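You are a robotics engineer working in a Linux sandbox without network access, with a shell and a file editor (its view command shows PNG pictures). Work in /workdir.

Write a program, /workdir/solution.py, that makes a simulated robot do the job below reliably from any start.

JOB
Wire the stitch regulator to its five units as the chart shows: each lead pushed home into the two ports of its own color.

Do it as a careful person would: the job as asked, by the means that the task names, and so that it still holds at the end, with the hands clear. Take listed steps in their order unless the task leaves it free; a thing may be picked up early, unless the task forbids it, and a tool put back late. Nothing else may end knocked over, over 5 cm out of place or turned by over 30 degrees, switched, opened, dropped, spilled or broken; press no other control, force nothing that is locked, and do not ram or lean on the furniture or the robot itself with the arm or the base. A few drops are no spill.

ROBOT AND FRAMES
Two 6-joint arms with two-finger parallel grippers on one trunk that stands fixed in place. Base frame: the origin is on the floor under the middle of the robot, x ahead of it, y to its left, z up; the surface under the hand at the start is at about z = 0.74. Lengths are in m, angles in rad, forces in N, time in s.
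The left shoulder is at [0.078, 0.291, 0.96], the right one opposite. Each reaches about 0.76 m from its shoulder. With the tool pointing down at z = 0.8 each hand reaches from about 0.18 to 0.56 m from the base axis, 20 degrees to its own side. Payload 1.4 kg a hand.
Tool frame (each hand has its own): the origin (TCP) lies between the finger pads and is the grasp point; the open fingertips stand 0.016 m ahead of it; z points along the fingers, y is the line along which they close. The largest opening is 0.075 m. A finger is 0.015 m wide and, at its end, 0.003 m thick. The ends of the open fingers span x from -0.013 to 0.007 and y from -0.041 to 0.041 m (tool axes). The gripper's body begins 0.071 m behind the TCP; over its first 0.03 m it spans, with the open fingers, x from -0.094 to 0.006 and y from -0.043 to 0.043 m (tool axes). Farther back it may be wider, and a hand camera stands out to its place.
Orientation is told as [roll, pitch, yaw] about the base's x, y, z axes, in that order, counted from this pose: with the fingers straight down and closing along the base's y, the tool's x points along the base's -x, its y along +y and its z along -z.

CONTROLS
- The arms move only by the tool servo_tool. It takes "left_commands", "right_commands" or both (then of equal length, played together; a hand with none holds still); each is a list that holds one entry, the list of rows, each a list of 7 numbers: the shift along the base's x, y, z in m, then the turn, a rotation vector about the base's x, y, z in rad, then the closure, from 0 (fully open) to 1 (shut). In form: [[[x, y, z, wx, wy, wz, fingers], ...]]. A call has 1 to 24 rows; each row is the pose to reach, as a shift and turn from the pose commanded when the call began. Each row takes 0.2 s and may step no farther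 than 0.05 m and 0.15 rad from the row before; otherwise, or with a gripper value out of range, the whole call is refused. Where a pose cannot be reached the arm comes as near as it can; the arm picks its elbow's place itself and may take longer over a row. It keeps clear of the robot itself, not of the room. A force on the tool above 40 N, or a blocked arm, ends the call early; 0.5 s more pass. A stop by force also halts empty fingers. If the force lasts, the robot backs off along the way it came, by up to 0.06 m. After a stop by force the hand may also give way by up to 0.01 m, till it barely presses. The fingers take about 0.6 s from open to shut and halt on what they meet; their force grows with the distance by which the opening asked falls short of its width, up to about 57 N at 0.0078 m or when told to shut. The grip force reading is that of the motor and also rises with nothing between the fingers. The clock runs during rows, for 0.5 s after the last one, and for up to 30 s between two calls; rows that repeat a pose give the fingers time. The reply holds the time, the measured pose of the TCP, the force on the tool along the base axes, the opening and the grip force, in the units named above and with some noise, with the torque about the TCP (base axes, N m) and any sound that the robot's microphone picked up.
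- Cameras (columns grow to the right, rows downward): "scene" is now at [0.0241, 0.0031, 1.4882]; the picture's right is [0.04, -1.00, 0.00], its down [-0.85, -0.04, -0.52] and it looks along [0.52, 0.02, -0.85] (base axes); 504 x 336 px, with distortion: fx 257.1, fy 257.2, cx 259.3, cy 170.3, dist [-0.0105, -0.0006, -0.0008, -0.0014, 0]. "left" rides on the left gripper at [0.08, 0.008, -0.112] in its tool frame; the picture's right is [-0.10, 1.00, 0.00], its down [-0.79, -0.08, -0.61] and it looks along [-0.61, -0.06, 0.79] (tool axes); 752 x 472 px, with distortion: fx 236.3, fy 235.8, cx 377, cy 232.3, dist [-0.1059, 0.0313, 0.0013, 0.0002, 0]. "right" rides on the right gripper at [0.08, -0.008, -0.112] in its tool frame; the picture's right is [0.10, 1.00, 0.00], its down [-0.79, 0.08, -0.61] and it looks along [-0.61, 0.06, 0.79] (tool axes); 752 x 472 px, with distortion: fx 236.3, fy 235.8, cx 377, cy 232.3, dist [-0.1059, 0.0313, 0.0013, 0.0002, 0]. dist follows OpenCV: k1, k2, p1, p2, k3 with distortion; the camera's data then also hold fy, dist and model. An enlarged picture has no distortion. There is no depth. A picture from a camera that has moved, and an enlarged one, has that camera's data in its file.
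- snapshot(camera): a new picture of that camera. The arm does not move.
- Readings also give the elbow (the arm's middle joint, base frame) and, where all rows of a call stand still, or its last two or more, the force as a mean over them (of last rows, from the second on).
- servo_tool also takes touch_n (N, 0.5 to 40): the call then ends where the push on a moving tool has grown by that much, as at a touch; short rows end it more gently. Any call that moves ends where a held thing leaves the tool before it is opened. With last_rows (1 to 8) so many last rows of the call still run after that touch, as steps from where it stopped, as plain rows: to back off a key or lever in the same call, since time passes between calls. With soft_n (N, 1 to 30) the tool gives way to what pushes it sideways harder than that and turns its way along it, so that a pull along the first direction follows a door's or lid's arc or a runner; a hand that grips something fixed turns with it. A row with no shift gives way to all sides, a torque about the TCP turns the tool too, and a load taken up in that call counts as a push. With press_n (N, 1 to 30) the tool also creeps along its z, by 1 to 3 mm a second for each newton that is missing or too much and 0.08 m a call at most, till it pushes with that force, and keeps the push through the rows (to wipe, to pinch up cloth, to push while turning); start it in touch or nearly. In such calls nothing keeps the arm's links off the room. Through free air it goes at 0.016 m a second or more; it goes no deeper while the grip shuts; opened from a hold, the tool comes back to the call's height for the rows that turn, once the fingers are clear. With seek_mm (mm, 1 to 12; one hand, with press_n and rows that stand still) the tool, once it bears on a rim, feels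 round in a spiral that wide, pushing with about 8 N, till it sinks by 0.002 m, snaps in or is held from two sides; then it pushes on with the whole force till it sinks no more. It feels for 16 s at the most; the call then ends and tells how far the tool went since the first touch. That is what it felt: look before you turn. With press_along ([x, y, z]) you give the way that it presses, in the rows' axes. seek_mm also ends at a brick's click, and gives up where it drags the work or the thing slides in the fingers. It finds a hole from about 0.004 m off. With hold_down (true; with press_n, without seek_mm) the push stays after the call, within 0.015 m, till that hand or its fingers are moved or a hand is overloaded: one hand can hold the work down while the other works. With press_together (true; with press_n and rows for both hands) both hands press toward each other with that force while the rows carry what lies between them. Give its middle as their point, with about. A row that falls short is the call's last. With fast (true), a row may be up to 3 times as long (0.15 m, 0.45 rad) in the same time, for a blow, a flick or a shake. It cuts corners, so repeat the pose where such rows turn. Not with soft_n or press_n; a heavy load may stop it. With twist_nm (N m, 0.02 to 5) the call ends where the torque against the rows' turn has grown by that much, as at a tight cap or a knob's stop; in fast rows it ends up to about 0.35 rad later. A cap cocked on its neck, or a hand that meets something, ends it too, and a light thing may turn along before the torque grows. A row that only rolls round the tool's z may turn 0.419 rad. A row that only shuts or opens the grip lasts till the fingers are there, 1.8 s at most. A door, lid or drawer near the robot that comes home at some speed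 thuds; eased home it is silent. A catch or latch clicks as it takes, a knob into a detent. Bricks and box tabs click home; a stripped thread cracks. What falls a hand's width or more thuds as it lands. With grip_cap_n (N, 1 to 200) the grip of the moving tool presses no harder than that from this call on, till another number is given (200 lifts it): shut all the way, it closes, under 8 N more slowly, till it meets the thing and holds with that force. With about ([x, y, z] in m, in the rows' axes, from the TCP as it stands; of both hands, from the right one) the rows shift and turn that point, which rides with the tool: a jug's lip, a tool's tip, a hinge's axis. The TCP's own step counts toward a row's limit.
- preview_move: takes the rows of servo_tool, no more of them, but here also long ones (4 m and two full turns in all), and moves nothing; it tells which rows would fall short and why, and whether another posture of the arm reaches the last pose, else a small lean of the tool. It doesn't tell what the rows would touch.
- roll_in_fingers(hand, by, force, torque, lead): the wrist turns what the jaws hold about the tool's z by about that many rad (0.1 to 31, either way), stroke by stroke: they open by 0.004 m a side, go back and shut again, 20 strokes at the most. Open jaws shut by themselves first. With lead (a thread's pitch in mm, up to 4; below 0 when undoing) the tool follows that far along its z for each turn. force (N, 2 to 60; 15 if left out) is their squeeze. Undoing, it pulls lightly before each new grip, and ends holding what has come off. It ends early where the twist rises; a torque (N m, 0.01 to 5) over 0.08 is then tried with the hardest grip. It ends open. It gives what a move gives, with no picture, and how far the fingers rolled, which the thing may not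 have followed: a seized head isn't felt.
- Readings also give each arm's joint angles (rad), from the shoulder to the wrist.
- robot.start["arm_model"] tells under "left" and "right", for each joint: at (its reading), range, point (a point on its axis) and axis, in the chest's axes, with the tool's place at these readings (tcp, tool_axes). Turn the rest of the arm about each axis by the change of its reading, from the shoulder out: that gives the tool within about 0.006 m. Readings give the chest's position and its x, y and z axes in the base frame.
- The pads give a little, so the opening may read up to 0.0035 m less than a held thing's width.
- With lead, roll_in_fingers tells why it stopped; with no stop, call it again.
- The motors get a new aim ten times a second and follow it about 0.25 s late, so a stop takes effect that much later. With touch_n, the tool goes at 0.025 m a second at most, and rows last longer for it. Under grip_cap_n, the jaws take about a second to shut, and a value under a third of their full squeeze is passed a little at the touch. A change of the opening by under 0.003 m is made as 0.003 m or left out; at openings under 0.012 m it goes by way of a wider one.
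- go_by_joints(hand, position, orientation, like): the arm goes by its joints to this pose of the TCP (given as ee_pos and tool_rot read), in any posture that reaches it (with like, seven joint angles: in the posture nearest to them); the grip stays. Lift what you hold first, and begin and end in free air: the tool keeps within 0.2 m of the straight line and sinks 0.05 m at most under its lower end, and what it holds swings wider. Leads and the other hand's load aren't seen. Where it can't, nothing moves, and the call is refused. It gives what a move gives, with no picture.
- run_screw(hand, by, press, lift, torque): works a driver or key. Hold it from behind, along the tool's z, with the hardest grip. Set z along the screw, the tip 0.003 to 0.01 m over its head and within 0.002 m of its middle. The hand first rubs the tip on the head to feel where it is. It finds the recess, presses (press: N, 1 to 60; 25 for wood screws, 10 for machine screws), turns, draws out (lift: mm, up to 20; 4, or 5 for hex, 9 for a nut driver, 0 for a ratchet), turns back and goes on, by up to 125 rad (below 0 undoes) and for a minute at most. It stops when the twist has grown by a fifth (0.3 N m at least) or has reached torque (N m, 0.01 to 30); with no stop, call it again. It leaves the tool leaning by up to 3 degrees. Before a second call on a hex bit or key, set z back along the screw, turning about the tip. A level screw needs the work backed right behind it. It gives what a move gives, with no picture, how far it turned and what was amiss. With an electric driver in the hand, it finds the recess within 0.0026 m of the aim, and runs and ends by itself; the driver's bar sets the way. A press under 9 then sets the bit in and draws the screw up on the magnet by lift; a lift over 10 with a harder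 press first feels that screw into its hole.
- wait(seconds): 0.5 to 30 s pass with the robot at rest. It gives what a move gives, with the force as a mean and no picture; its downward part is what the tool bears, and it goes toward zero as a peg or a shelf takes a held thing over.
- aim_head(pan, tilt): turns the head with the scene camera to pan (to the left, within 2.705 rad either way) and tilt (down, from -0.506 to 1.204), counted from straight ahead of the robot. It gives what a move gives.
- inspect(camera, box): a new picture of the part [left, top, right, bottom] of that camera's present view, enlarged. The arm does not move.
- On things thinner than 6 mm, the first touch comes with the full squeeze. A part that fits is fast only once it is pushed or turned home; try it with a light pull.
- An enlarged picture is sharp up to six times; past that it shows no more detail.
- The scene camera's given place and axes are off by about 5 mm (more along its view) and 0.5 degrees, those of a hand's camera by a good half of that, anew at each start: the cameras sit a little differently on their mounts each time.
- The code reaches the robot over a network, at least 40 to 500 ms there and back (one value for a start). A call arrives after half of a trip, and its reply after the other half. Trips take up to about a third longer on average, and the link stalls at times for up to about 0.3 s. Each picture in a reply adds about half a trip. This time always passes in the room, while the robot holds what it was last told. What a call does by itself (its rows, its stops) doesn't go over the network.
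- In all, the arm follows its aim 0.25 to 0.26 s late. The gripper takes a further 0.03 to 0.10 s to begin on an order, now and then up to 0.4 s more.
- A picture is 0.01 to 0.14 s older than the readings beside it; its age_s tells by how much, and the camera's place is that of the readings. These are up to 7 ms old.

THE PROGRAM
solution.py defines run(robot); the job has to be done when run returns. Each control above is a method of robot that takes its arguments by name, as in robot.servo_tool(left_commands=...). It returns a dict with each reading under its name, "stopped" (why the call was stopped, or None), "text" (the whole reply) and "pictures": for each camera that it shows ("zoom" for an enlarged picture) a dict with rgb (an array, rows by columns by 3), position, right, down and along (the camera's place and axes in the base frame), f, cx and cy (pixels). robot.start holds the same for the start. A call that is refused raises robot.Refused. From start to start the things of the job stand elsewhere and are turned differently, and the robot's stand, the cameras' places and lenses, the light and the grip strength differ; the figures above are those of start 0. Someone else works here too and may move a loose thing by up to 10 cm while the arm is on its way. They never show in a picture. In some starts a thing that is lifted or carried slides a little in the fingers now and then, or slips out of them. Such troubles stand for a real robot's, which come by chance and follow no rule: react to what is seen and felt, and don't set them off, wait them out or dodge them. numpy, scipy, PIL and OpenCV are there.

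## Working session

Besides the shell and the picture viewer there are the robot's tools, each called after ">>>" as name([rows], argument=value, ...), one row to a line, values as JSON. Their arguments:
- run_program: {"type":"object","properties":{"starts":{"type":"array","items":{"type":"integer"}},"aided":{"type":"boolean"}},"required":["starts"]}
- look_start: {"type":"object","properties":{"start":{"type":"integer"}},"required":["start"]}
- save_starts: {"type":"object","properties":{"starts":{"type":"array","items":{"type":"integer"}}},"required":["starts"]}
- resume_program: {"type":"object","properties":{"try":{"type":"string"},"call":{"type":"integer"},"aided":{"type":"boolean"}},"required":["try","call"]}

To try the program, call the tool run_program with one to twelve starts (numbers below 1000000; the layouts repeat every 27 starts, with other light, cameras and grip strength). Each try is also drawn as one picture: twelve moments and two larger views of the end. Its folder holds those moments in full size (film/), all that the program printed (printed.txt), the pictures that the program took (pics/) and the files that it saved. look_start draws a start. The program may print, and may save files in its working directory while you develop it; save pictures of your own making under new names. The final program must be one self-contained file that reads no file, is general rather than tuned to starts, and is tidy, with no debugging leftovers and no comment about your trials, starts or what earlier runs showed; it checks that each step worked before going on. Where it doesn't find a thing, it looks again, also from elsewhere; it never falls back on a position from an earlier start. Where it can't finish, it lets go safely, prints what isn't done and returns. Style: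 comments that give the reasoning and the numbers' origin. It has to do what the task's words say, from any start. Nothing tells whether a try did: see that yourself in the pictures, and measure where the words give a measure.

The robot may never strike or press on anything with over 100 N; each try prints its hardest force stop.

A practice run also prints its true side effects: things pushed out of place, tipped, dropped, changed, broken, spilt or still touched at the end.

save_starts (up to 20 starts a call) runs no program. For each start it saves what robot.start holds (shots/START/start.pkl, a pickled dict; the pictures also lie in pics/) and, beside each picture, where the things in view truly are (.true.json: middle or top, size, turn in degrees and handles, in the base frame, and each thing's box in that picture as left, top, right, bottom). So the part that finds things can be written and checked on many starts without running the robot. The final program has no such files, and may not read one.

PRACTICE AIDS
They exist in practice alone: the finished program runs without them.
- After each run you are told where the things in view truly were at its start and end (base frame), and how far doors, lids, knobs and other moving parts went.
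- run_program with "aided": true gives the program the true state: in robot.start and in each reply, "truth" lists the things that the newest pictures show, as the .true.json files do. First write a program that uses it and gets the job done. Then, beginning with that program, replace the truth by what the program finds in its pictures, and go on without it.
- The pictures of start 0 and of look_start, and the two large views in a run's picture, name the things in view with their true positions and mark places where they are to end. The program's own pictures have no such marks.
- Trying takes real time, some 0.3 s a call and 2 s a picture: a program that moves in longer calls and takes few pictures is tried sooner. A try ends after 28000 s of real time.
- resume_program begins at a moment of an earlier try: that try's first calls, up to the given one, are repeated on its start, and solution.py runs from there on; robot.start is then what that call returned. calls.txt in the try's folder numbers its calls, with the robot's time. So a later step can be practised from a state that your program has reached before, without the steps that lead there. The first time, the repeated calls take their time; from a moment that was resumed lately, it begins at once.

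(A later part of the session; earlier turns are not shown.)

```bash
cd /workdir && cat src/i_plan.py
```

```text
# ---------------------------------------------------------------------------
# What to do next. The plugs lie with their tips toward the robot, and a wrist rolls only 120 degrees
# either way. So most plugs are first taken backward, laid down pointing sideways, and taken anew.
# ---------------------------------------------------------------------------
CABLE = 0.31                                # length of a cable between its plugs
CARRY = PORT_Z + 0.03                       # at this height a held plug passes over those that are in
# A grasp of a plug, and the port to push it into or the spot to lay it on. With both, it is set down on that
# spot on its way to the port and taken anew with the pitch for plugging in. The spare spots serve for
# taking it anew once more, or for tipping it over, should it not lie flat.
Step = namedtuple("Step", "cost hand colour plug backward pitch port spot spare", defaults=[()])


def direction(start, end):
    return np.arctan2(*(end - start)[1::-1])


class Planner:
    """Picks the cheapest step. Costs are rough and count in steps: a plain one costs about 1, and one that
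    risks catching another lead several."""

    def __init__(self, hands, space):
        self.hands, self.space = hands, space
        self.tried = []                     # the steps so far: a plug that still lies as it did asks for another way
        self.failures = Counter()           # by colour
        self.current = None                 # the colour in work
        self.clearings = Counter()          # by colour: how many plugs were moved out of its way
        # What it costs each hand to serve each port: an arm pushes best straight ahead.
        self.serves = {}
        for hand, n in itertools.product(hands, range(len(PORTS))):
            q = hand.joints_for(grasp_pose(space.home(n), False, PLUGGING_PITCH[n]))
            if hand.room(q) > 0.15 and abs(q[0]) < np.radians(48):
                self.serves[hand, n] = (q[0] / np.radians(35)) ** 2

    def under_lead(self, colour, point):
        """Whether a point lies where a lead will hang between its ports (half an ellipse), or so near
        that the fingers would not get by."""
        a, b = (PORTS[n][1] for n in ports_of(colour))
        depth = 0.43 * np.sqrt(CABLE ** 2 - (a - b) ** 2)
        x, y, _ = self.space.row.inv()(point)
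        return np.hypot((y - (a + b) / 2) / (abs(a - b) / 2 + 0.045), min(x + 0.05, 0) / (depth + 0.015)) < 1

    def task(self, colour, plug, loose):
        """The plug's port, the turn that brings it there without a loop in the cable, and the point
        from which the cable leads to it."""
        row, ports = self.space.row, ports_of(colour)
        empty = self.space.empty(colour)
        others = [other for other in loose if other is not plug]
        if len(empty) == 1:
            port, = empty
            first = self.space.port(sum(ports) - port)
            end, anchor = first([-0.04, 0, 0]), first([-0.08, 0, 0])
            to_left = port == ports[0]
        else:
            # Each plug turns away from the other, which gets the port that is nearer to it.
            other = others[0] if others else plug @ level([-0.2, 0, 0], np.pi)
            port = max(empty, key=lambda n: np.linalg.norm(self.space.port(n).p - other.p))
            end, anchor = other.p, other([-0.07, 0, 0])
            anchor = anchor - row.R[:, 0] * max(row.inv()(anchor)[0] + 0.03, 0)
            to_left = np.sin(direction(end, plug.p) - row.heading()) > 0
        chord = (direction(end, plug.p) - row.heading()) % (2 * np.pi)
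        heading = chord + wrap(plug.heading() - row.heading() - chord)
        return port, (0 if to_left else 2 * np.pi) - heading, anchor

    def penalty(self, hand, plug, backward):
        return sum(1.5 if step.hand is hand and step.backward == backward else 0.5
                   for step in self.tried if np.linalg.norm((step.plug - plug) * [1, 1, 1, 0, 0, 0.1]) < 0.022)

    def pluggings(self, colour, plug, port):
        """The grasps from which a hand can go on to the port, as steps, cheapest first. More upright
        fingers reach plugs that are turned 35 degrees farther, but have to take them anew on the way."""
        way = 3 * np.linalg.norm(self.space.port(port).p - plug.p)
        steps = [Step(self.serves[hand, port] + way + self.penalty(hand, plug, False) + 0.9 * (pitch < 0.5),
                      hand, colour, plug, False, pitch, port, None)
                 for hand in self.hands for pitch in (PLUGGING_PITCH[port], *np.radians([20, 3, -12, -25]))
                 if (hand, port) in self.serves and abs(wrap(plug.heading() - direction(hand.points[0], plug.p))) < 2.3]
        return (step for step in sorted(steps, key=lambda step: step.cost)
                if self.space.allows(step.hand, grasp_pose(plug, False, step.pitch), 1))

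    def crowding(self, layout, colour, spot):
        """What it costs to lay a plug on a spot where other leads lie, or under one that is finished."""
        finished = [lead for lead in COLOURS if not self.space.empty(lead)]
        return 25 * layout.clutter(colour, spot, 0.036, 0.027) + sum(self.under_lead(lead, spot.p) for lead in finished)

    def plugging(self, layout, colour, plug, port):
        """The cheapest step that ends with the plug in its port, or None."""
        row, end = self.space.row, self.space.port(port)([-0.10, 0, 0])
        spots, parts, shifts = [], (0, 0.25, 0.5, 0.75, 1), (0, -0.03, 0.03)
        for part, dx, dy, turned in itertools.product(parts, shifts, shifts, parts[1:]):
            place = plug.p + part * (end - plug.p) + row.R @ [dx, dy, 0]
            spot = on_table(place, plug.heading() - turned * wrap(plug.heading() - row.heading()))
            if TABLE_EDGE + 0.045 < row.inv()(spot.p)[0] < -0.07:
                cost = self.crowding(layout, colour, spot) + 0.2 * turned + 6 * np.linalg.norm(spot.p - plug.p)
                spots.append((cost, spot))
        spots.sort(key=lambda item: item[0])
        for step in self.pluggings(colour, plug, port):
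            if step.pitch == PLUGGING_PITCH[port]:
                return step
            for cost, spot in spots:
                if all(self.space.allows(step.hand, grasp_pose(spot, False, pitch), 1)
                       for pitch in (PLUGGING_PITCH[port], step.pitch)):
                    return step._replace(cost=step.cost + cost, spot=spot)
        return None

    def spots(self, layout, colour, to_turn, anchor, avoid=None):
        """Where the plug could be laid, as (cost, pose, turn left to do), cheapest first. The cable is
        springy: a plug stays as it is laid only if it points away from the anchor on a nearly taut cable."""
        row, sense = self.space.row, np.sign(to_turn)
        spots = []
        for left, bend, reach in itertools.product(np.radians(np.arange(30, max(np.degrees(abs(to_turn)), 170), 15)),
                                                   np.radians([-20, 0, 15, 30, 45, 60]), (0.10, 0.14, 0.18, 0.22)):
            heading = row.heading() - sense * left
            place = level(anchor, heading - sense * bend)([reach, 0, 0])
            spot = on_table(place, heading)
            if not TABLE_EDGE + 0.045 < row.inv()(spot.p)[0] < -0.07 or avoid and self.under_lead(avoid, spot.p):
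                continue
            cost = (bend / np.radians(55)) ** 2 + ((reach - 0.22) / 0.11) ** 2 + 0.4 * left
            spots.append((cost + self.crowding(layout, colour, spot), spot, left))
        return sorted(spots, key=lambda item: item[0])

    def laying(self, layout, colour, plug, loose, avoid=None):
        """The cheapest step that lays the plug better, and from under the lead to avoid; or None."""
        port, to_turn, anchor = self.task(colour, plug, loose)
        sense = np.sign(to_turn)
        for margin in (1, 0.3):
            grasps = [(self.penalty(hand, plug, backward) + 1 - margin, hand, backward, pitch)
                      for hand in self.hands for backward in (True, False)
                      for pitch in np.radians([15, 3, 25, -12, 35, 42, -25])
                      if self.space.allows(hand, grasp_pose(plug, backward, pitch), margin)]
            if grasps:
                break
        best = None
        for cost, spot, left in self.spots(layout, colour, to_turn, anchor, avoid) if grasps else []:
            if best and cost >= best.cost:
                break
            # It should be fit to be plugged in from there, though the cable swings it back by up to 33 degrees.
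            following = [left + swing < 3 and
                         next(self.pluggings(colour, level(spot.p, spot.heading() - sense * swing), port), None)
                         for swing in np.radians([5, 20, 33])]
            if not any(following) and not avoid and left > abs(to_turn) - 0.9:
                continue
            cost += np.mean([step.cost if step else 2.5 + left for step in following])
            for extra, hand, backward, pitch in sorted(grasps, key=lambda grasp: grasp[0]):
                if best and cost + extra >= best.cost:
                    break
                # The wrist has to roll the way that the plug is to turn.
                yaw = wrap(plug.heading() + np.pi * backward) + to_turn - sense * left
                goal = grasp_pose(spot, backward, pitch)
                if abs(yaw) < np.pi and self.space.allows(hand, goal, 1) and self.space.route(
                        hand, goal, CARRY, hand.joints_for(grasp_pose(plug, backward, pitch))):
                    best = Step(cost + extra, hand, colour, plug, backward, pitch, None, spot)
        return best and best._replace(cost=best.cost + 1.5)

    def step_for(self, layout, colour, loose):
        steps = []
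        for plug in loose:
            port, to_turn, _ = self.task(colour, plug, loose)
            # A lead that has cost many steps is let go the other way round too, which leaves a loop in it.
            stubborn = sum(step.colour == colour for step in self.tried) > 9
            step = self.plugging(layout, colour, plug, port) if abs(to_turn) < np.pi or stubborn else None
            if not step or step.cost > 2.5:
                steps.append(self.laying(layout, colour, plug, loose))
            steps.append(step)
        # Fingers that come down on another lead would catch it, and so would a plug that is lifted from under one.
        steps = [step._replace(cost=step.cost + 10 * layout.clutter(colour, step.plug, 0.018, 0.021)
                               + 4 * layout.pinned(colour, step.plug)) for step in steps if step]
        return min(steps, key=lambda step: step.cost, default=None)

    def with_spare_spots(self, layout, step, loose):
        """They turn the plug about as the step would, and lie well back from the table's edge: a plug that
        is tipped over tumbles by up to 80 mm."""
        _, to_turn, anchor = self.task(step.colour, step.plug, loose[step.colour])
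        return step._replace(spare=[spot for _, spot, _ in self.spots(layout, step.colour, to_turn, anchor)
                                    if self.space.row.inv()(spot.p)[0] > TABLE_EDGE + 0.12
                                    and abs(wrap(spot.heading() - (step.spot or step.plug).heading())) < 1.3])

    def pushing(self, layout):
        """The step for a plug that stands in its port but is not home, or None."""
        pushes = self.space.pushes
        for number in sorted(layout.not_home(self.space), key=pushes.__getitem__):
            hands = [hand for hand in self.hands if (hand, number) in self.serves]
            hands.sort(key=lambda hand: self.serves[hand, number])
            if hands and pushes[number] < 5:
                hand = hands[pushes[number] // 2 % len(hands)]
                pushes[number] += 1
                plug = self.space.home(number, max(layout.seated[number][0], 0))
                return Step(0, hand, PORTS[number][0], plug, False, PLUGGING_PITCH[number], number, None)
        return None

    def next_step(self, layout, loose, insist=False):
        """A lead that is begun is finished first, and one that lies on another before that one. Else the one
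        that would bury the fewest plugs comes next, and those plugs are moved out beforehand. With insist,
        no other lead is turned to while one is half done."""
        def buried(colour):
            return [(other, plug) for other in COLOURS for plug in loose[other]
                    if other != colour and self.under_lead(colour, plug.p)]

        def rank(colour):
            covered = [np.exp(-min(np.linalg.norm(spot - plug.p[:2]) for plug in loose[colour]) / 0.08)
                       for upper, lower, spot in layout.crossings if lower == colour and loose[upper]]
            begun = (colour in half_done) + (colour == self.current)
            hindrance = len(buried(colour)) + 2.5 * bool(covered) + 5 * max(covered, default=0)
            return self.failures[colour] // 3 - 4 * begun + hindrance, -max(plug.p[0] for plug in loose[colour])

        half_done = [colour for colour in COLOURS if len(self.space.empty(colour)) == 1]
        for colour in sorted((colour for colour in insist and half_done or COLOURS if loose[colour]), key=rank):
            step = self.step_for(layout, colour, loose[colour])
            if not step:
                continue
            self.current = colour
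            for other, plug in buried(colour) if self.clearings[colour] < 3 else []:
                free = layout.pinned(other, plug) < 0.4
                clearing = free and self.laying(layout, other, plug, loose[other], avoid=colour)
                if clearing:
                    self.clearings[colour] += 1
                    step = clearing
                    break
            return self.with_spare_spots(layout, step, loose)
        return None
```

```bash
cd /workdir && cat src/k_run.py
```

```text
# ---------------------------------------------------------------------------
# The job
# ---------------------------------------------------------------------------
STEPS = 70                                  # ten plugs at two or three steps each, and as many again for setbacks


class Job:
    def __init__(self, robot):
        self.robot, self.head = robot, Head(robot)
        self.hands = [Hand(robot, name, robot.start["arm_model"][name]) for name in ("left", "right")]
        self.space = self.layout = None
        self.near = []                      # plugs as a hand's camera has seen them since the last change

    def clear_view(self):
        for hand in self.hands:
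            with suppress(Setback):
                hand.follow(hand.path(park_pose(hand)) or hand.swing(park_pose(hand), hand.q))

    def find_row(self):
        for number in range(len(HEAD_POSES)):
            self.head.aim(number)
            row = self.head.find_row()
            if row:
                return row
        raise Setback("the row of ports was not found")

    def survey(self, look):
        """Looks the table over and returns the loose plugs by colour. Later looks are taken with the head
        turned otherwise, and accept fainter plugs."""
        self.head.aim(look)
        layout = self.layout = Layout(self.head, self.space, least=1.1 - 0.08 * look)
        loose = {}
        for colour in COLOURS:
            plugs = layout.plugs[colour]
            # A plug has been pulled out if its port shows none and one too many lies clearly on the table.
            clearly = sum(score > 1.5 for score, _ in plugs)
            for number in self.space.filled & set(ports_of(colour)):
                if layout.seated[number][1] < 0.4 and clearly > len(self.space.empty(colour)):
                    self.space.vacate(number)
            loose[colour] = [next((seen for seen in self.near[::-1] if np.linalg.norm(seen.p - plug.p) < 0.008
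                                   and abs(wrap(seen.heading() - plug.heading())) < 0.3), plug)
                             for _, plug in plugs[:len(self.space.empty(colour))]]
        note_layout(self.space.row, layout, loose)  #DBG
        return loose

    def choose(self, planner):
        """The next step, or None if all is done or nothing more can be done."""
        for look in range(5):
            loose = self.survey(look)
            step = planner.pushing(self.layout) or planner.next_step(self.layout, loose, look < 2)
            if step or len(self.space.filled) == len(PORTS):
                return step
        return None

    def work(self):
        self.clear_view()
        self.space = Space(self.find_row())
        note("row", fmt(self.space.row))  #DBG
        preset(self)  #DBG
        workers = {hand: Worker(hand, self.space) for hand in self.hands}
        for worker in workers.values():
            with suppress(Setback):             # a hand that fails here tries again before each of its steps
                worker.prepare()
            worker.withdraw()
        planner = Planner(self.hands, self.space)
        for _ in range(STEPS):
            step = self.choose(planner)
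            if step is None:
                return
            note_step(self.space.row, step, locals())  #DBG
            worker = workers[step.hand]
            planner.tried.append(step)
            try:
                worker.do(step)
                self.near = []
            except (Setback, self.robot.Refused) as setback:
                note("SETBACK", setback)  #DBG
                print(f"Setback with the {step.colour} lead: {setback}")
                planner.failures[step.colour] += 1
                if worker.seen:
                    self.near.append(on_table(worker.seen.p, worker.seen.heading()))
            finally:
                worker.withdraw()
        self.survey(0)

    def undone(self):
        """What is left to do, in words."""
        if self.layout is None:
            return ["no lead is plugged in"]
        short = self.layout.not_home(self.space)
        return [f"the {colour} lead is not home in {'the regulator' if abs(along) < 0.12 else 'its unit'}"
                for number, (colour, along) in enumerate(PORTS) if number not in self.space.filled or number in short]


def run(robot):
    job = Job(robot)
    try:
        job.work()
    except (Setback, robot.Refused) as reason:
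        print("Stopped:", reason)
    undone = job.undone()
    print("Not done: " + "; ".join(undone) + "." if undone else "All ten plugs are home.")
```

```bash
cd /workdir && sed -n 1,270p src/j_skills.py
```

```text
# ---------------------------------------------------------------------------
# What a hand does
# ---------------------------------------------------------------------------
PADS = np.array([0, 0, 0.010])                      # tool frame: the middle of the patch by which a plug is held
BESIDE_MOUTH = 0.008                                # where a tip is put on a port's plate to feel for it
PLATE_DEPTH = 0.0005                                # how deep a tip seems to be that leans on a port's plate
# Another lead may arch before a port and be pinched there. A plug that comes down close to the plate
# from this height gets it under its body instead.
OVER_PORT = 0.033
STIFFNESS = np.array([80, 80, 80, 10, 10, 10.0])    # of the joints, N m per rad, from their give under known pushes
# Force (N) and pitch (degrees), push by push. A plug takes up to 24 N; one that will not go is rocked a little.
PUSHES = [(19, 0), (24, 0), (24, 0), (24, -1), (24, 1), (27, -2), (27, 2)]


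class Worker:
    """Carries out steps with one hand."""

    def __init__(self, hand, space):
        self.hand, self.space, self.row = hand, space, space.row
        self.calibrated = False
        self.held = None                    # the pose of the plug in the tool's frame
        self.body = BODY                    # its half sizes in that pose: along, between and across the pads
        self.held_share = 0.0               # the share of its outline that bore that pose out
        self.lifted = None                  # the tool's pose over the spot where it took that plug
        self.seen = None                    # the pose of the plug that was last seen from near
        self.colour = self.port = None      # of the plug in work

    def travel(self, goal, height=CARRY):
        path = self.space.route(self.hand, goal, height)
        if path is None:
            raise Setback("no free way")
        self.hand.follow(path)

    def calibrate(self):
        """The camera's seat on the hand from the fingers, then the arm's errors from views of the row."""
        hand = self.hand
        hand.opening = OPENING
        for x, y, yaw in ((-0.19, 0.2, 0), (-0.17, 0.12, -25), (-0.20, 0.28, 20)):
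            self.travel(aim(self.row([x, y * hand.side, 0.09]), np.radians(yaw) * hand.side, 0))
            hand.look()
            view = hand.look(hand.tool.p, 3)
            tool, share = fit_fingers(view, hand.tool)
            note(hand.name, "fingers", d6(tool - hand.tool), round(share, 2))  #DBG
            if share > 0.6:
                hand.mount = tool.inv() @ view.pose
                break
        else:
            raise Setback("the fingers were not made out")
        sightings = 0
        for x, y, z, yaw, pitch in ((-0.12, 0.2, 0.06, 0, 25), (-0.07, 0.06, 0.045, -15, 30),
                                    (-0.08, 0.22, 0.045, 20, 15), (-0.09, 0.12, 0.05, 0, 35),
                                    (-0.10, 0.26, 0.05, -15, 30)):
            self.travel(aim(self.row([x, y * hand.side, z]), np.radians(yaw) * hand.side, np.radians(pitch)))
            sightings += self.sight()
            if sightings == 3:
                break
        if sightings < 2:
            raise Setback("the hand's camera did not find the ports")
        self.calibrated = True

    def prepare(self):
        self.hand.reset_command()
        if not self.calibrated:
            self.calibrate()

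    def sight(self):
        view = self.hand.look()
        before = view.pose  #DBG
        fits = self.hand.sight_row(view, self.row)
        if fits is None or not self.calibrated: note("  sight", fits, d6(view.pose - before))  #DBG
        return fits is not None

    # --- taking and laying ---
    def see(self, plug, search=False):
        """A new look at a plug on the table; with search, one that may lie 3 cm from where it is thought."""
        view = self.hand.look(plug.p, 3 if search else 4)
        fit, share = refine_plug(view, self.colour, plug, search)
        note("  see", self.colour, fmt(self.row.inv() @ fit), round(share, 2), off_truth(fit, self.colour))  #DBG
        if share < 0.35:
            raise Setback("the plug is not where it was seen")
        self.seen = fit
        return fit

    def grasp_on(self, plug, backward, pitch):
        """The tool's pose on a plug as seen. The pads square a plug that is rolled by a few degrees, but
        catch it by its edges if it lies aslant on a cable: then the hand slants with it, as far as it can.
        One that is rolled by 60 degrees or more is taken on its side."""
        roll, nose, heading = np.degrees(Rotation.from_matrix(plug.R).as_euler("xyz"))
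        roll = (roll + 90) % 180 - 90
        tilt = np.copysign([np.interp(abs(roll), [4, 19, 40, 60], [0, 15, 15, 0]), np.clip(abs(nose) - 1.5, 0, 8)],
                           [roll, nose])
        for part in (1, 0.5, 0):
            slanted = Pose(plug.p, Rotation.from_euler("xyz", [*(part * tilt), heading], degrees=True).as_matrix())
            pose = grasp_pose(slanted, backward, pitch)
            if self.space.allows(self.hand, pose, 0):
                return pose
        raise Setback("the plug lies otherwise than planned")

    def is_round(self, plug, backward, pitch):
        """Whether the open fingers stand where they are to close."""
        miss = turn(-Z * plug.heading()) @ (self.hand.tool.p - self.grasp_on(plug, backward, pitch).p)
        note("  grasp miss", (miss * 1e3).round(1), self.hand.force)  #DBG
        for_plugging = self.port is not None and (abs(plug.R[2, 2]) > 0.75 or self.colour in ROUND_TIPS)
        return (np.abs(miss + Z * 0.0005) < ([0.0035, 0.005, 0.0025] if for_plugging else [0.005, 0.005, 0.004])).all()

    def take(self, step):
        """Looks from ever nearer while the fingers come down. Returns the plug's roll between the pads."""
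        hand, grasp = self.hand, (step.backward, step.pitch)
        hand.opening = GRASP_OPENING
        self.travel(self.grasp_on(step.plug, *grasp).shifted(Z * 0.04), CARRY + 0.04)
        plug = self.see(step.plug, search=True)
        if abs(wrap(plug.heading() - step.plug.heading())) > 0.6:
            raise Setback("the plug lies otherwise than planned")
        for attempt in range(4):
            if attempt % 2 == 0:
                hand.move(self.grasp_on(plug, *grasp).shifted(Z * 0.016), step=0.015)
                plug = self.see(plug)
            hand.move(self.grasp_on(plug, *grasp), step=0.008, touching=True)
            plug = self.see(plug)
            if self.is_round(plug, *grasp):
                return self.close_on(plug, step.backward, anyhow=True)
        raise Setback("the fingers did not get round the plug")

    def take_anew(self, spot, pitch):
        """Sets the held plug down and takes it with this pitch. The fingers stay close on both sides, so that
        the cable cannot swing it away meanwhile; where it pushes or pulls it along them, they follow."""
        hand = self.hand
        self.set_down(spot)
        plug = hand.tool @ self.held
        plug = on_table(plug.p, plug.heading(), self.body)
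        before = np.arcsin(hand.tool.R[:, 2] @ plug.R[:, 0])
        self.loosen(2 * self.body[1] + 0.003)
        leaning = [grasp_pose(plug, False, between) for between in np.linspace(before, pitch, 4)[1:]]
        hand.move(*leaning, step=0.01, touching=True)
        seen, share = self.see_between(hand.tool.inv() @ plug, 0.008, 0.0012, play=0.0015)
        moved = plug.inv() @ hand.tool @ seen
        if share > 0.7 and -0.0015 < moved.p[2] < 0.0045 and abs(moved.R[2, 0]) < 0.12:     # seen flat on the table
            plug = plug @ level(1.4 * moved.p * X, 0)       # it leans on a finger, which drags it part of the way
        if not self.is_round(plug, False, pitch):
            hand.move(grasp_pose(plug, False, pitch), step=0.005, touching=True)
        self.close_on(plug, False)
        self.lift(0.008, 0.0012)

    def close_on(self, plug, backward, anyhow=False):
        """The pads centre and square the plug; its place along them and its pitch stay as seen. The opening
        reads 1 mm less than the width of what is held; a cable that is caught as well adds 1.5 mm or more.
        With anyhow, a plug that is held on its side or by its edges will do. Returns its roll between the
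        pads as it was seen, or 0 if it can go into its port as it is held."""
        hand = self.hand
        seen = hand.tool.inv() @ plug
        along, across = unit(seen.R[:, 0] * [1, 0, 1]), -Y if backward else Y
        why = hand.grip(0)
        note("  width", hand.width, "held", fmt(Pose(seen.p * [1, 0, 1], np.c_[along, across, np.cross(along, across)])), "seen", fmt(seen))  #DBG
        flat, on_side = np.abs(hand.width + 0.001 - 2 * BODY[1:]) < 0.0009
        by_edges = 0.015 < hand.width < 0.0217 and np.abs(seen.R[1, 1:]).min() > np.sin(np.radians(8))
        fit = flat or on_side and self.colour in ROUND_TIPS
        if why or not (fit or anyhow and (on_side or by_edges)):
            raise Setback(why or "the fingers do not hold the plug alone")
        self.held = Pose(seen.p * [1, 0, 1], np.c_[along, across, np.cross(along, across)])
        self.body = ON_SIDE if on_side else BODY
        return 0 if fit else wrap(2 * turn_of((self.held.inv() @ seen).R)[0]) / 2

    def tip_over(self, roll, spots):
        """For a plug that is held on its side or by its edges: a bend or twist in its cable has stood it up, or
        it lay on something. It is let go on a free spot, rolled to within 35 degrees of flat, from where it falls
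        flat. A cable springs back by 40 degrees, so the plug is first rolled that much beyond flat, as far as
        the arm can. If the cable stands it up again, other spots and the other flat side get their turn."""
        hand, space = self.hand, self.space
        needed = np.pi / 2 if hand.width < 0.0155 else abs(roll)
        tried = space.tippings[self.colour]
        nearer = {sense: 0 < -sense * roll < 1.35 for sense in (1, -1)}
        senses = sorted(nearer, key=lambda sense: sum(s == sense for s, _ in tried) // 2 - 1.5 * nearer[sense])
        spots = sorted(spots, key=lambda spot: sum(np.linalg.norm(spot.p - p) < 0.03 for _, p in tried))

        def rolled(spot, angle, heights, back=0.0):
            for height in heights:
                pose = spot @ Pose(Z * height, turn(X * angle)) @ self.held.inv()
                if all(space.allows(hand, pose.shifted(-pose.R[:, 2] * way), 0.1) for way in {0, back}):
                    return pose
            return None

        for sense, most, spot in itertools.product(senses, np.radians([80, 55]), spots):
            goal = rolled(spot, sense * min(needed, np.radians(55)), (0.005, 0.011, 0.017), 0.03)
            beyond = goal and rolled(spot, sense * min(needed + np.radians(40), most), (0.03, 0.06, 0.09))
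            there = beyond and space.route(hand, spot.shifted(Z * 0.035) @ self.held.inv(), CARRY)
            back = there and hand.path(beyond, goal, step=0.015, start=there[-1])
            if back and min(space.clearance(hand, q) for q in back) > 0:
                note("  tipping", np.degrees([roll, needed, most]).round(), sense, f2(self.row.inv() @ spot), fmt(goal @ self.held))  #DBG
                tried.append((sense, spot.p))
                hand.follow(there + back, touching=True)
                self.let_go(-goal.R[:, 2] * 0.03)       # along the fingers, or the lower one would carry it off
                return
        raise Setback("the plug does not lie flat")

    def set_down(self, spot, run_up=0.0):
        """Lowers the held plug onto the spot, coming from this far behind it."""
        goal = spot.shifted(Z * (min(self.seen.p[2] - spot.p[2], 0.002) - 0.001)) @ self.held.inv()
        before = goal.shifted(0.012 * Z - run_up * spot.R[:, 0])
        self.travel(before if self.space.allows(self.hand, before, 0.3) else goal.shifted(0.012 * Z))
        self.hand.move(goal, step=0.01, touching=True)

    def loosen(self, opening):
        hand = self.hand
        hand.opening, hand.pull = opening, np.zeros(6)
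        hand.send([hand.q] * 3)
        self.held = None

    def let_go(self, away):
        self.loosen(GRASP_OPENING)
        self.hand.move(self.hand.tool.shifted(away), step=0.02)

    # --- plugging in ---
    def fit_between(self, view, guess, doubts, front=True):
        """The pose in the tool's frame of a plug between the fingers, and the share of its outline that fits."""
        tool = self.hand.tool

        def hidden(points, places):
            x, y, _ = tool.inv()(places).T              # the pads sink in and hide a little of the sides
            at_pads = (np.abs(y) > self.body[1] - 0.0018) & (x < FINGER_ENDS[0, 0] + 0.001)
            return at_pads if front else at_pads | (points[:, 0] > 0)

        fit, share = fit_plug(view, tool @ guess, self.colour, doubts, hidden=hidden, body=self.body)
        return tool.inv() @ fit, share

    def see_between(self, thought, along, across, play=0.0):
        """A new look at the plug between the fingers, which may have slid or tipped from where it is thought:
        by so much along and across its length, and sideways by the play that they leave it."""
        view = self.hand.look(self.hand.tool(thought.p), 5)
        sideways, turned = 0.001 + play, 0.005 + play / (2 * BODY[0])
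        seen, share = self.fit_between(view, thought, [along, sideways, across, 0.01, 0.035, turned])
        if share < 0.75:
            guesses = [thought @ Pose([x, 0, z], turn(Y * pitch)) for x, z, pitch in
                       ((0, 0, 0), (0, -0.005, 0), (0, 0.005, 0), (0.012, 0, 0), (-0.012, 0, 0),
                        (0, -0.002, 0.25), (0, 0.002, -0.25), (0, 0.010, 0.2))]
            doubts = [0.004 + along, sideways, 2 * across, 0.01, 0.2, turned]
            seen, share = best_fit([(seen, share + 0.1)] + [self.fit_between(view, guess, doubts) for guess in guesses])
        note("  loose" if play else "  hold", d6(thought.inv() @ seen - level([0, 0, 0], 0)), round(share, 2), self.hand.width)  #DBG
        return seen, share

    def lift(self, along=0.002, across=0.002):
        self.lifted = self.hand.tool.shifted(Z * 0.035)
        self.hand.move(self.lifted, step=0.015)
        self.measure_hold(along, across)

    def measure_hold(self, along=0.002, across=0.002):
        """Done over the table, where the outline is plain. Glare on the plug's top spoils the outline or feigns
        a tilt; a second look with the hand turned by 25 degrees is free of it."""
        hand = self.hand
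        held, self.held_share = self.see_between(self.held, along, across)
        if self.held_share < 0.8 or abs((self.held.inv() @ held).R[2, 0]) > 0.15:
            yaw = np.copysign(np.radians(25), wrap(self.row.heading() - (hand.tool @ self.held).heading()))
            path = self.space.route(hand, hand.tool + np.r_[0, 0, 0, Z * yaw], 0)
            if path:
                hand.follow(path)
                held, self.held_share = best_fit([(held, self.held_share), self.see_between(self.held, along, across)])
        if self.held_share > 0.4:
            self.held = held

    def has_slid(self):
        """Before the port, whose plate has the plug's own colour, only the plug's rear can be told."""
        view = self.hand.look(self.hand.tool(self.held.p), 5)
        held, share = self.fit_between(view, self.held, [0.0002, 0.001, 0.003, 0.002, 0.002, 0.002], front=False)
        note("  slid?", d6(self.held.inv() @ held - level([0, 0, 0], 0)), round(share, 2), self.hand.width)  #DBG
        return np.linalg.norm(held.p - self.held.p) > 0.001 if share > 0.5 else self.colour != "black"

    def tip(self):
        """The pose of the held plug's tip in the tool's frame."""
        return self.held @ level([BODY[0] + TIPS[self.colour][0], 0, 0], 0)
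```

```bash
cd /workdir && sed -n 270,520p src/j_skills.py
```

```text
        return self.held @ level([BODY[0] + TIPS[self.colour][0], 0, 0], 0)

    def tool_at(self, depth, aside=(0, 0), pitch=0.0):
        """The tool's pose that has the held plug's tip at this depth in the port."""
        return self.port @ Pose([depth, *aside], turn(Y * pitch)) @ self.tip().inv()

    def tip_place(self):
        return (self.port.inv() @ self.hand.tool @ self.tip()).p

    def press(self, depth, loads, aside=(0, 0), pitch=0.0):
        """Rows that lean on the plug with these forces (N, along the port's axes). Each joint is sent beyond
        its place by just what gives that force at the tip, so the soft arm does not cock the plug."""
        hand, port = self.hand, self.port
        q = hand.joints_for(self.tool_at(depth, aside, pitch), hand.q)
        if q is None:
            raise Setback("out of reach")
        J = hand.jacobian(q + hand.offsets(q), port([depth, *aside]) - hand.errors[10:])
        give = J[:3].T @ port.R / STIFFNESS[:, None]
        lead = hand.pull + 0.6 * FRICTION * np.tanh(np.linalg.solve(J, np.r_[port.R[:, 0], 0, 0, 0]) / 0.5)
        hand.send([q + lead + give @ load for load in loads], fast=True)
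        if hand.width < BODY[1]:
            raise Setback("the plug has left the fingers")

    def come_before_port(self):
        aside = BESIDE_MOUTH * self.hand.side
        self.travel(self.tool_at(-0.028, (0, OVER_PORT)), CARRY + 0.01)
        self.sight()
        self.hand.move(*[self.tool_at(-0.010, (aside, height)) for height in (OVER_PORT, 0)], step=0.012, touching=True)

    def touch_plate(self):
        """The camera tells least well how far along its line of sight the plug sits; that may be 9 mm off.
        A touch on the plate beside the mouth tells it. If the cable's pull leaves the tip within 5 mm of
        the mouth, where it may sink in, it touches again farther out. To show the same outline from 1 mm
        farther off, the plug has to be pitched by 0.45 degrees. Returns whether the touch came about where
        it should."""
        hand = self.hand
        for aside in hand.side * np.array([(BESIDE_MOUTH, 0), (BESIDE_MOUTH + 0.004, 0)]):
            hand.move(self.tool_at(-0.004, aside), self.tool_at(0.001, aside), step=0.005, touching=True)
            self.press(0.001, [[force, 0, 0] for force in (3, 6, 8, 8, 5, 3)], aside)
            self.sight()
            note_tip("plate", self)  #DBG
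            depth, across, _ = self.tip_place()
            if across * hand.side > 0.005:
                break
            hand.move(self.tool_at(min(depth, 0) - 0.004, (across, 0)), step=0.005, touching=True)
        farther = PLATE_DEPTH - depth
        plausible = -0.007 < farther < 0.011 and abs(across) < PLATE[0]
        if plausible and (across * hand.side > 0.005 or farther > 0):
            tip = self.tip()
            ray = -tip.inv()(hand.mount.p)
            self.held = tip @ Pose(farther * ray / ray[0], turn(-Y * 8 * farther)) @ tip.inv() @ self.held
        hand.move(self.tool_at(-0.009, aside), self.tool_at(-0.011), step=0.007)
        return plausible

    def enter(self):
        """From just before the port, brings the tip into its mouth, which takes it from 1.5 mm off. The arm
        lands within a millimetre or so. A tip that meets the rim is drawn back and tried again, in the end
        a little to each side. Returns whether it is in."""
        hand = self.hand
        for aside in 0.0018 * np.array([(0, 0), (0, 0), (0, 0.5), (0, -1), (1, 0.5), (-1, 0.5)]):
            hand.move(self.tool_at(-0.005, aside), step=0.005)
            note_tip("at 4", self)  #DBG
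            hand.move(self.tool_at(0.003, aside), step=0.002, touching=True)
            note_tip("in", self)  #DBG
            way = aside - self.tip_place()[1:]
            way *= 2 / max(np.linalg.norm(way), 0.001)
            self.press(0.001, [[force, *(way * part)] for force, part in
                               ((1.5, 0.5), (2.5, 1), (2.5, 1), (4, 1), (7, 0.5), (10, 0), (10, 0), (6, 0), (3, 0))])
            least = 0.0016 if np.linalg.norm(self.tip_place()[1:]) < 0.0015 else 0.0028
            if self.colour == "red":            # its long pin slides in freely for 11 mm
                note_tip("feel red", self)  #DBG
                hand.move(self.tool_at(0.014), step=0.002, touching=True)
                least = 0.006
            self.sight()
            note_tip("feel 0", self)  #DBG
            if self.tip_place()[0] > least:
                return True
            hand.move(self.tool_at(-0.011), step=0.007)
        return False

    def follow_pivot(self):
        """A plug that is guided by its port turns between the pads. Its axis runs through the port's mouth,
        which tells by how much. The first 0.4 mm of a miss are put down to play and error of sight."""
        tip = self.port.inv() @ self.hand.tool @ self.tip()
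        miss = tip.p[2] - tip.p[0] * tip.R[2, 0]
        angle = np.sign(miss) * max(abs(miss) - 0.0004, 0) / self.port.inv()(self.hand.tool(PADS))[0]
        pivot = turn(-Y * np.clip(angle, -0.12, 0.12))
        self.held = Pose(PADS - pivot @ PADS, pivot) @ self.held

    def push(self, force, pitch=0.0):
        """Cocked by 2 degrees a plug wedges, so it is set straight first. Over 20 N the command lies so far
        ahead that a push of more than 0.6 s would count as a blocked arm; hence two short ones.
        Returns whether the plug snapped in."""
        hand, length = self.hand, TIPS[self.colour][0]
        depth = min(self.tip_place()[0], length)
        if depth > 0.003:
            self.follow_pivot()
        if np.linalg.norm((self.tool_at(depth, pitch=pitch) - hand.tool)[3:]) > np.radians(0.7):
            hand.move(self.tool_at(depth, pitch=pitch), step=0.002, touching=True)
            note_tip("straight", self)  #DBG
        loads = [[f, 0, 0] for f in (5, 10, 15, 18, force, force, 18, force, force, 18, 12, 7, 3)]
        self.press(min(depth + 0.004, length), loads, pitch=pitch)
        self.sight()
        note_tip(f"push {force}", self)  #DBG
        return "snap" in hand.heard or "click" in hand.heard

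    def push_home(self, number, pushes=None):
        """The catch snaps up to 3 mm before the end, so one more push follows it. A plug that is home is felt
        within 0.8 mm of its full depth; one that pinches a cable stays 3.5 mm short. Returns whether it is home."""
        for attempt, (force, pitch) in enumerate(PUSHES[:pushes]):
            if attempt == 2 and self.tip_place()[0] < 0.003:        # it has not got past the mouth
                break
            if self.push(force, np.radians(pitch)):
                self.space.snapped.add(number)
                self.push(24)
                break
        return self.tip_place()[0] > TIPS[self.colour][0] - (0.0018 if number in self.space.snapped else 0.0008)

    def release(self, number):
        hand = self.hand
        self.space.fill(number, self.body)
        hand.send([hand.q + 0.3 * hand.lag, hand.q])
        self.let_go(Z * 0.045 - self.port.R[:, 0] * 0.015)
        note("  released", tip_truth(self.colour, self.port))  #DBG

    def finish(self, number):
        """Pushes the plug home and lets go of it, or else draws it out. Returns whether it is home."""
        try:
            home = self.push_home(number)
            if not home:
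                self.space.vacate(number)
                self.hand.move(self.tool_at(-0.008), step=0.004, touching=True)
        except Setback:
            if self.tip_place()[0] > 0.002:         # it stays in the port; the head will tell how it stands
                self.release(number)
            raise
        if home:
            self.release(number)
        return home

    def sits_well(self):
        """Whether the pads have the plug's rear half, the fingers lean by 20 to 50 degrees (beyond that the
        camera misjudges the plug's pitch), and the hand has room when the plug is home."""
        x, _, z = self.held.inv()(PADS)
        pitch = np.degrees(np.arcsin(self.held.R[2, 0]))
        home = self.hand.joints_for(self.tool_at(TIPS[self.colour][0]))
        return (-0.0135 < x < 0 and -0.003 < z < 0.0075 and 20 < pitch < 50 and self.hand.room(home) > 0.03
                and self.space.clearance(self.hand, home) > -0.002)

    def spot_to_retake(self, pitch, spots):
        """The nearest of these free spots on which the held plug can be taken anew, else the one under it."""
        plug = self.hand.tool @ self.held
        fit = [spot for spot in spots[:12] if self.space.allows(self.hand, spot @ self.held.inv(), 0.3)
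               and self.space.allows(self.hand, grasp_pose(spot, False, pitch), 0.7)]
        return min(fit, key=lambda spot: np.linalg.norm((spot - plug) * [1, 1, 1, 0, 0, 0.1]),
                   default=on_table(plug.p, plug.heading()))

    def plug_in(self, number, spots):
        """Takes the held plug to its port. Whenever something is amiss, it goes back over the spot where the
        plug was picked up, to see how it sits, and to take it anew if need be: on one of the spots, if it lay
        aslant or that did not help. The last two attempts go on even if the pictures leave some doubt."""
        hand, pitch = self.hand, PLUGGING_PITCH[number]
        elsewhere = abs(self.seen.R[2, 0]) > 0.15
        for attempt in range(4):
            last = attempt >= 2
            if not self.sits_well() or self.held_share < (0.55 if last else 0.8):
                if attempt == 3:
                    break
                self.take_anew(self.spot_to_retake(pitch, spots if elsewhere else []), pitch)
                elsewhere = True
                continue
            self.come_before_port()
            if (last or not self.has_slid()) and self.touch_plate() and self.enter() and self.finish(number):
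                return
            hand.move(self.tool_at(-0.028, (0, max(self.tip_place()[2], 0.004))), step=0.01)
            self.travel(self.lifted)
            self.measure_hold()
        raise Setback("the plug did not go in")

    def push_again(self, number, plug):
        """For a plug that stands in its port but is not home. The port tells where it is."""
        hand, goal = self.hand, grasp_pose(plug, False, PLUGGING_PITCH[number])
        hand.opening = GRASP_OPENING
        self.travel(goal.shifted(Z * 0.045 - self.port.R[:, 0] * 0.015), CARRY + 0.04)
        for height in (0.02, 0.007, 0):
            self.sight()
            hand.move(goal.shifted(Z * height), step=0.01)
        try:
            self.close_on(plug, False)
        except Setback:
            if hand.width < BODY[1]:                # there is no plug
                self.space.vacate(number)
            raise
        if number in self.space.snapped:            # it has been home, so nothing is in its way
            self.push_home(number, 3)
            self.release(number)
        elif not self.finish(number):
            raise Setback("the plug did not go in")

    def do(self, step):
        self.colour, self.seen = step.colour, None
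        self.port = None if step.port is None else self.space.port(step.port)
        self.prepare()
        if step.port in self.space.filled:
            self.push_again(step.port, step.plug)
            return
        roll = self.take(step)
        if roll:
            self.tip_over(roll, step.spare)
        elif step.port is None:
            self.set_down(step.spot, 0.025)             # the run-up draws the cable straight
            self.let_go(Z * 0.05)
        else:
            if step.spot:
                self.take_anew(step.spot, PLUGGING_PITCH[step.port])
            else:
                self.lift()
            self.plug_in(step.port, step.spare)

    def put_down(self):
        """Sets what is held onto the table, clear of the ports."""
        hand = self.hand
        plug = hand.tool @ self.held
        place = self.row.inv()(plug.p)
        if place[0] > -0.11 and abs(wrap(plug.heading() - self.row.heading())) < 0.5:
            hand.move(hand.tool.shifted(self.row.R[:, 0] * (-0.11 - place[0])), step=0.015, touching=True)
        for short in (0, 0.005, 0.01, 0.02):
            goal = hand.tool.shifted(Z * (TABLE + BODY[2] + short - plug.p[2]))
            if self.space.allows(hand, goal, -0.5):
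                hand.move(goal, step=0.015, touching=True)
                return

    def withdraw(self):
        """From wherever a step ended: lays down what is held, lets go and parks. A stop on the way is
        no reason to stay."""
        hand = self.hand
        with suppress(Setback):
            if self.held and hand.width > 0.008:
                self.put_down()
        with suppress(Setback):
            if hand.opening < GRASP_OPENING:
                self.let_go(Z * 0.05)
        for _ in range(3):
            with suppress(Setback):
                hand.follow(self.space.way_out(hand))
                break
```

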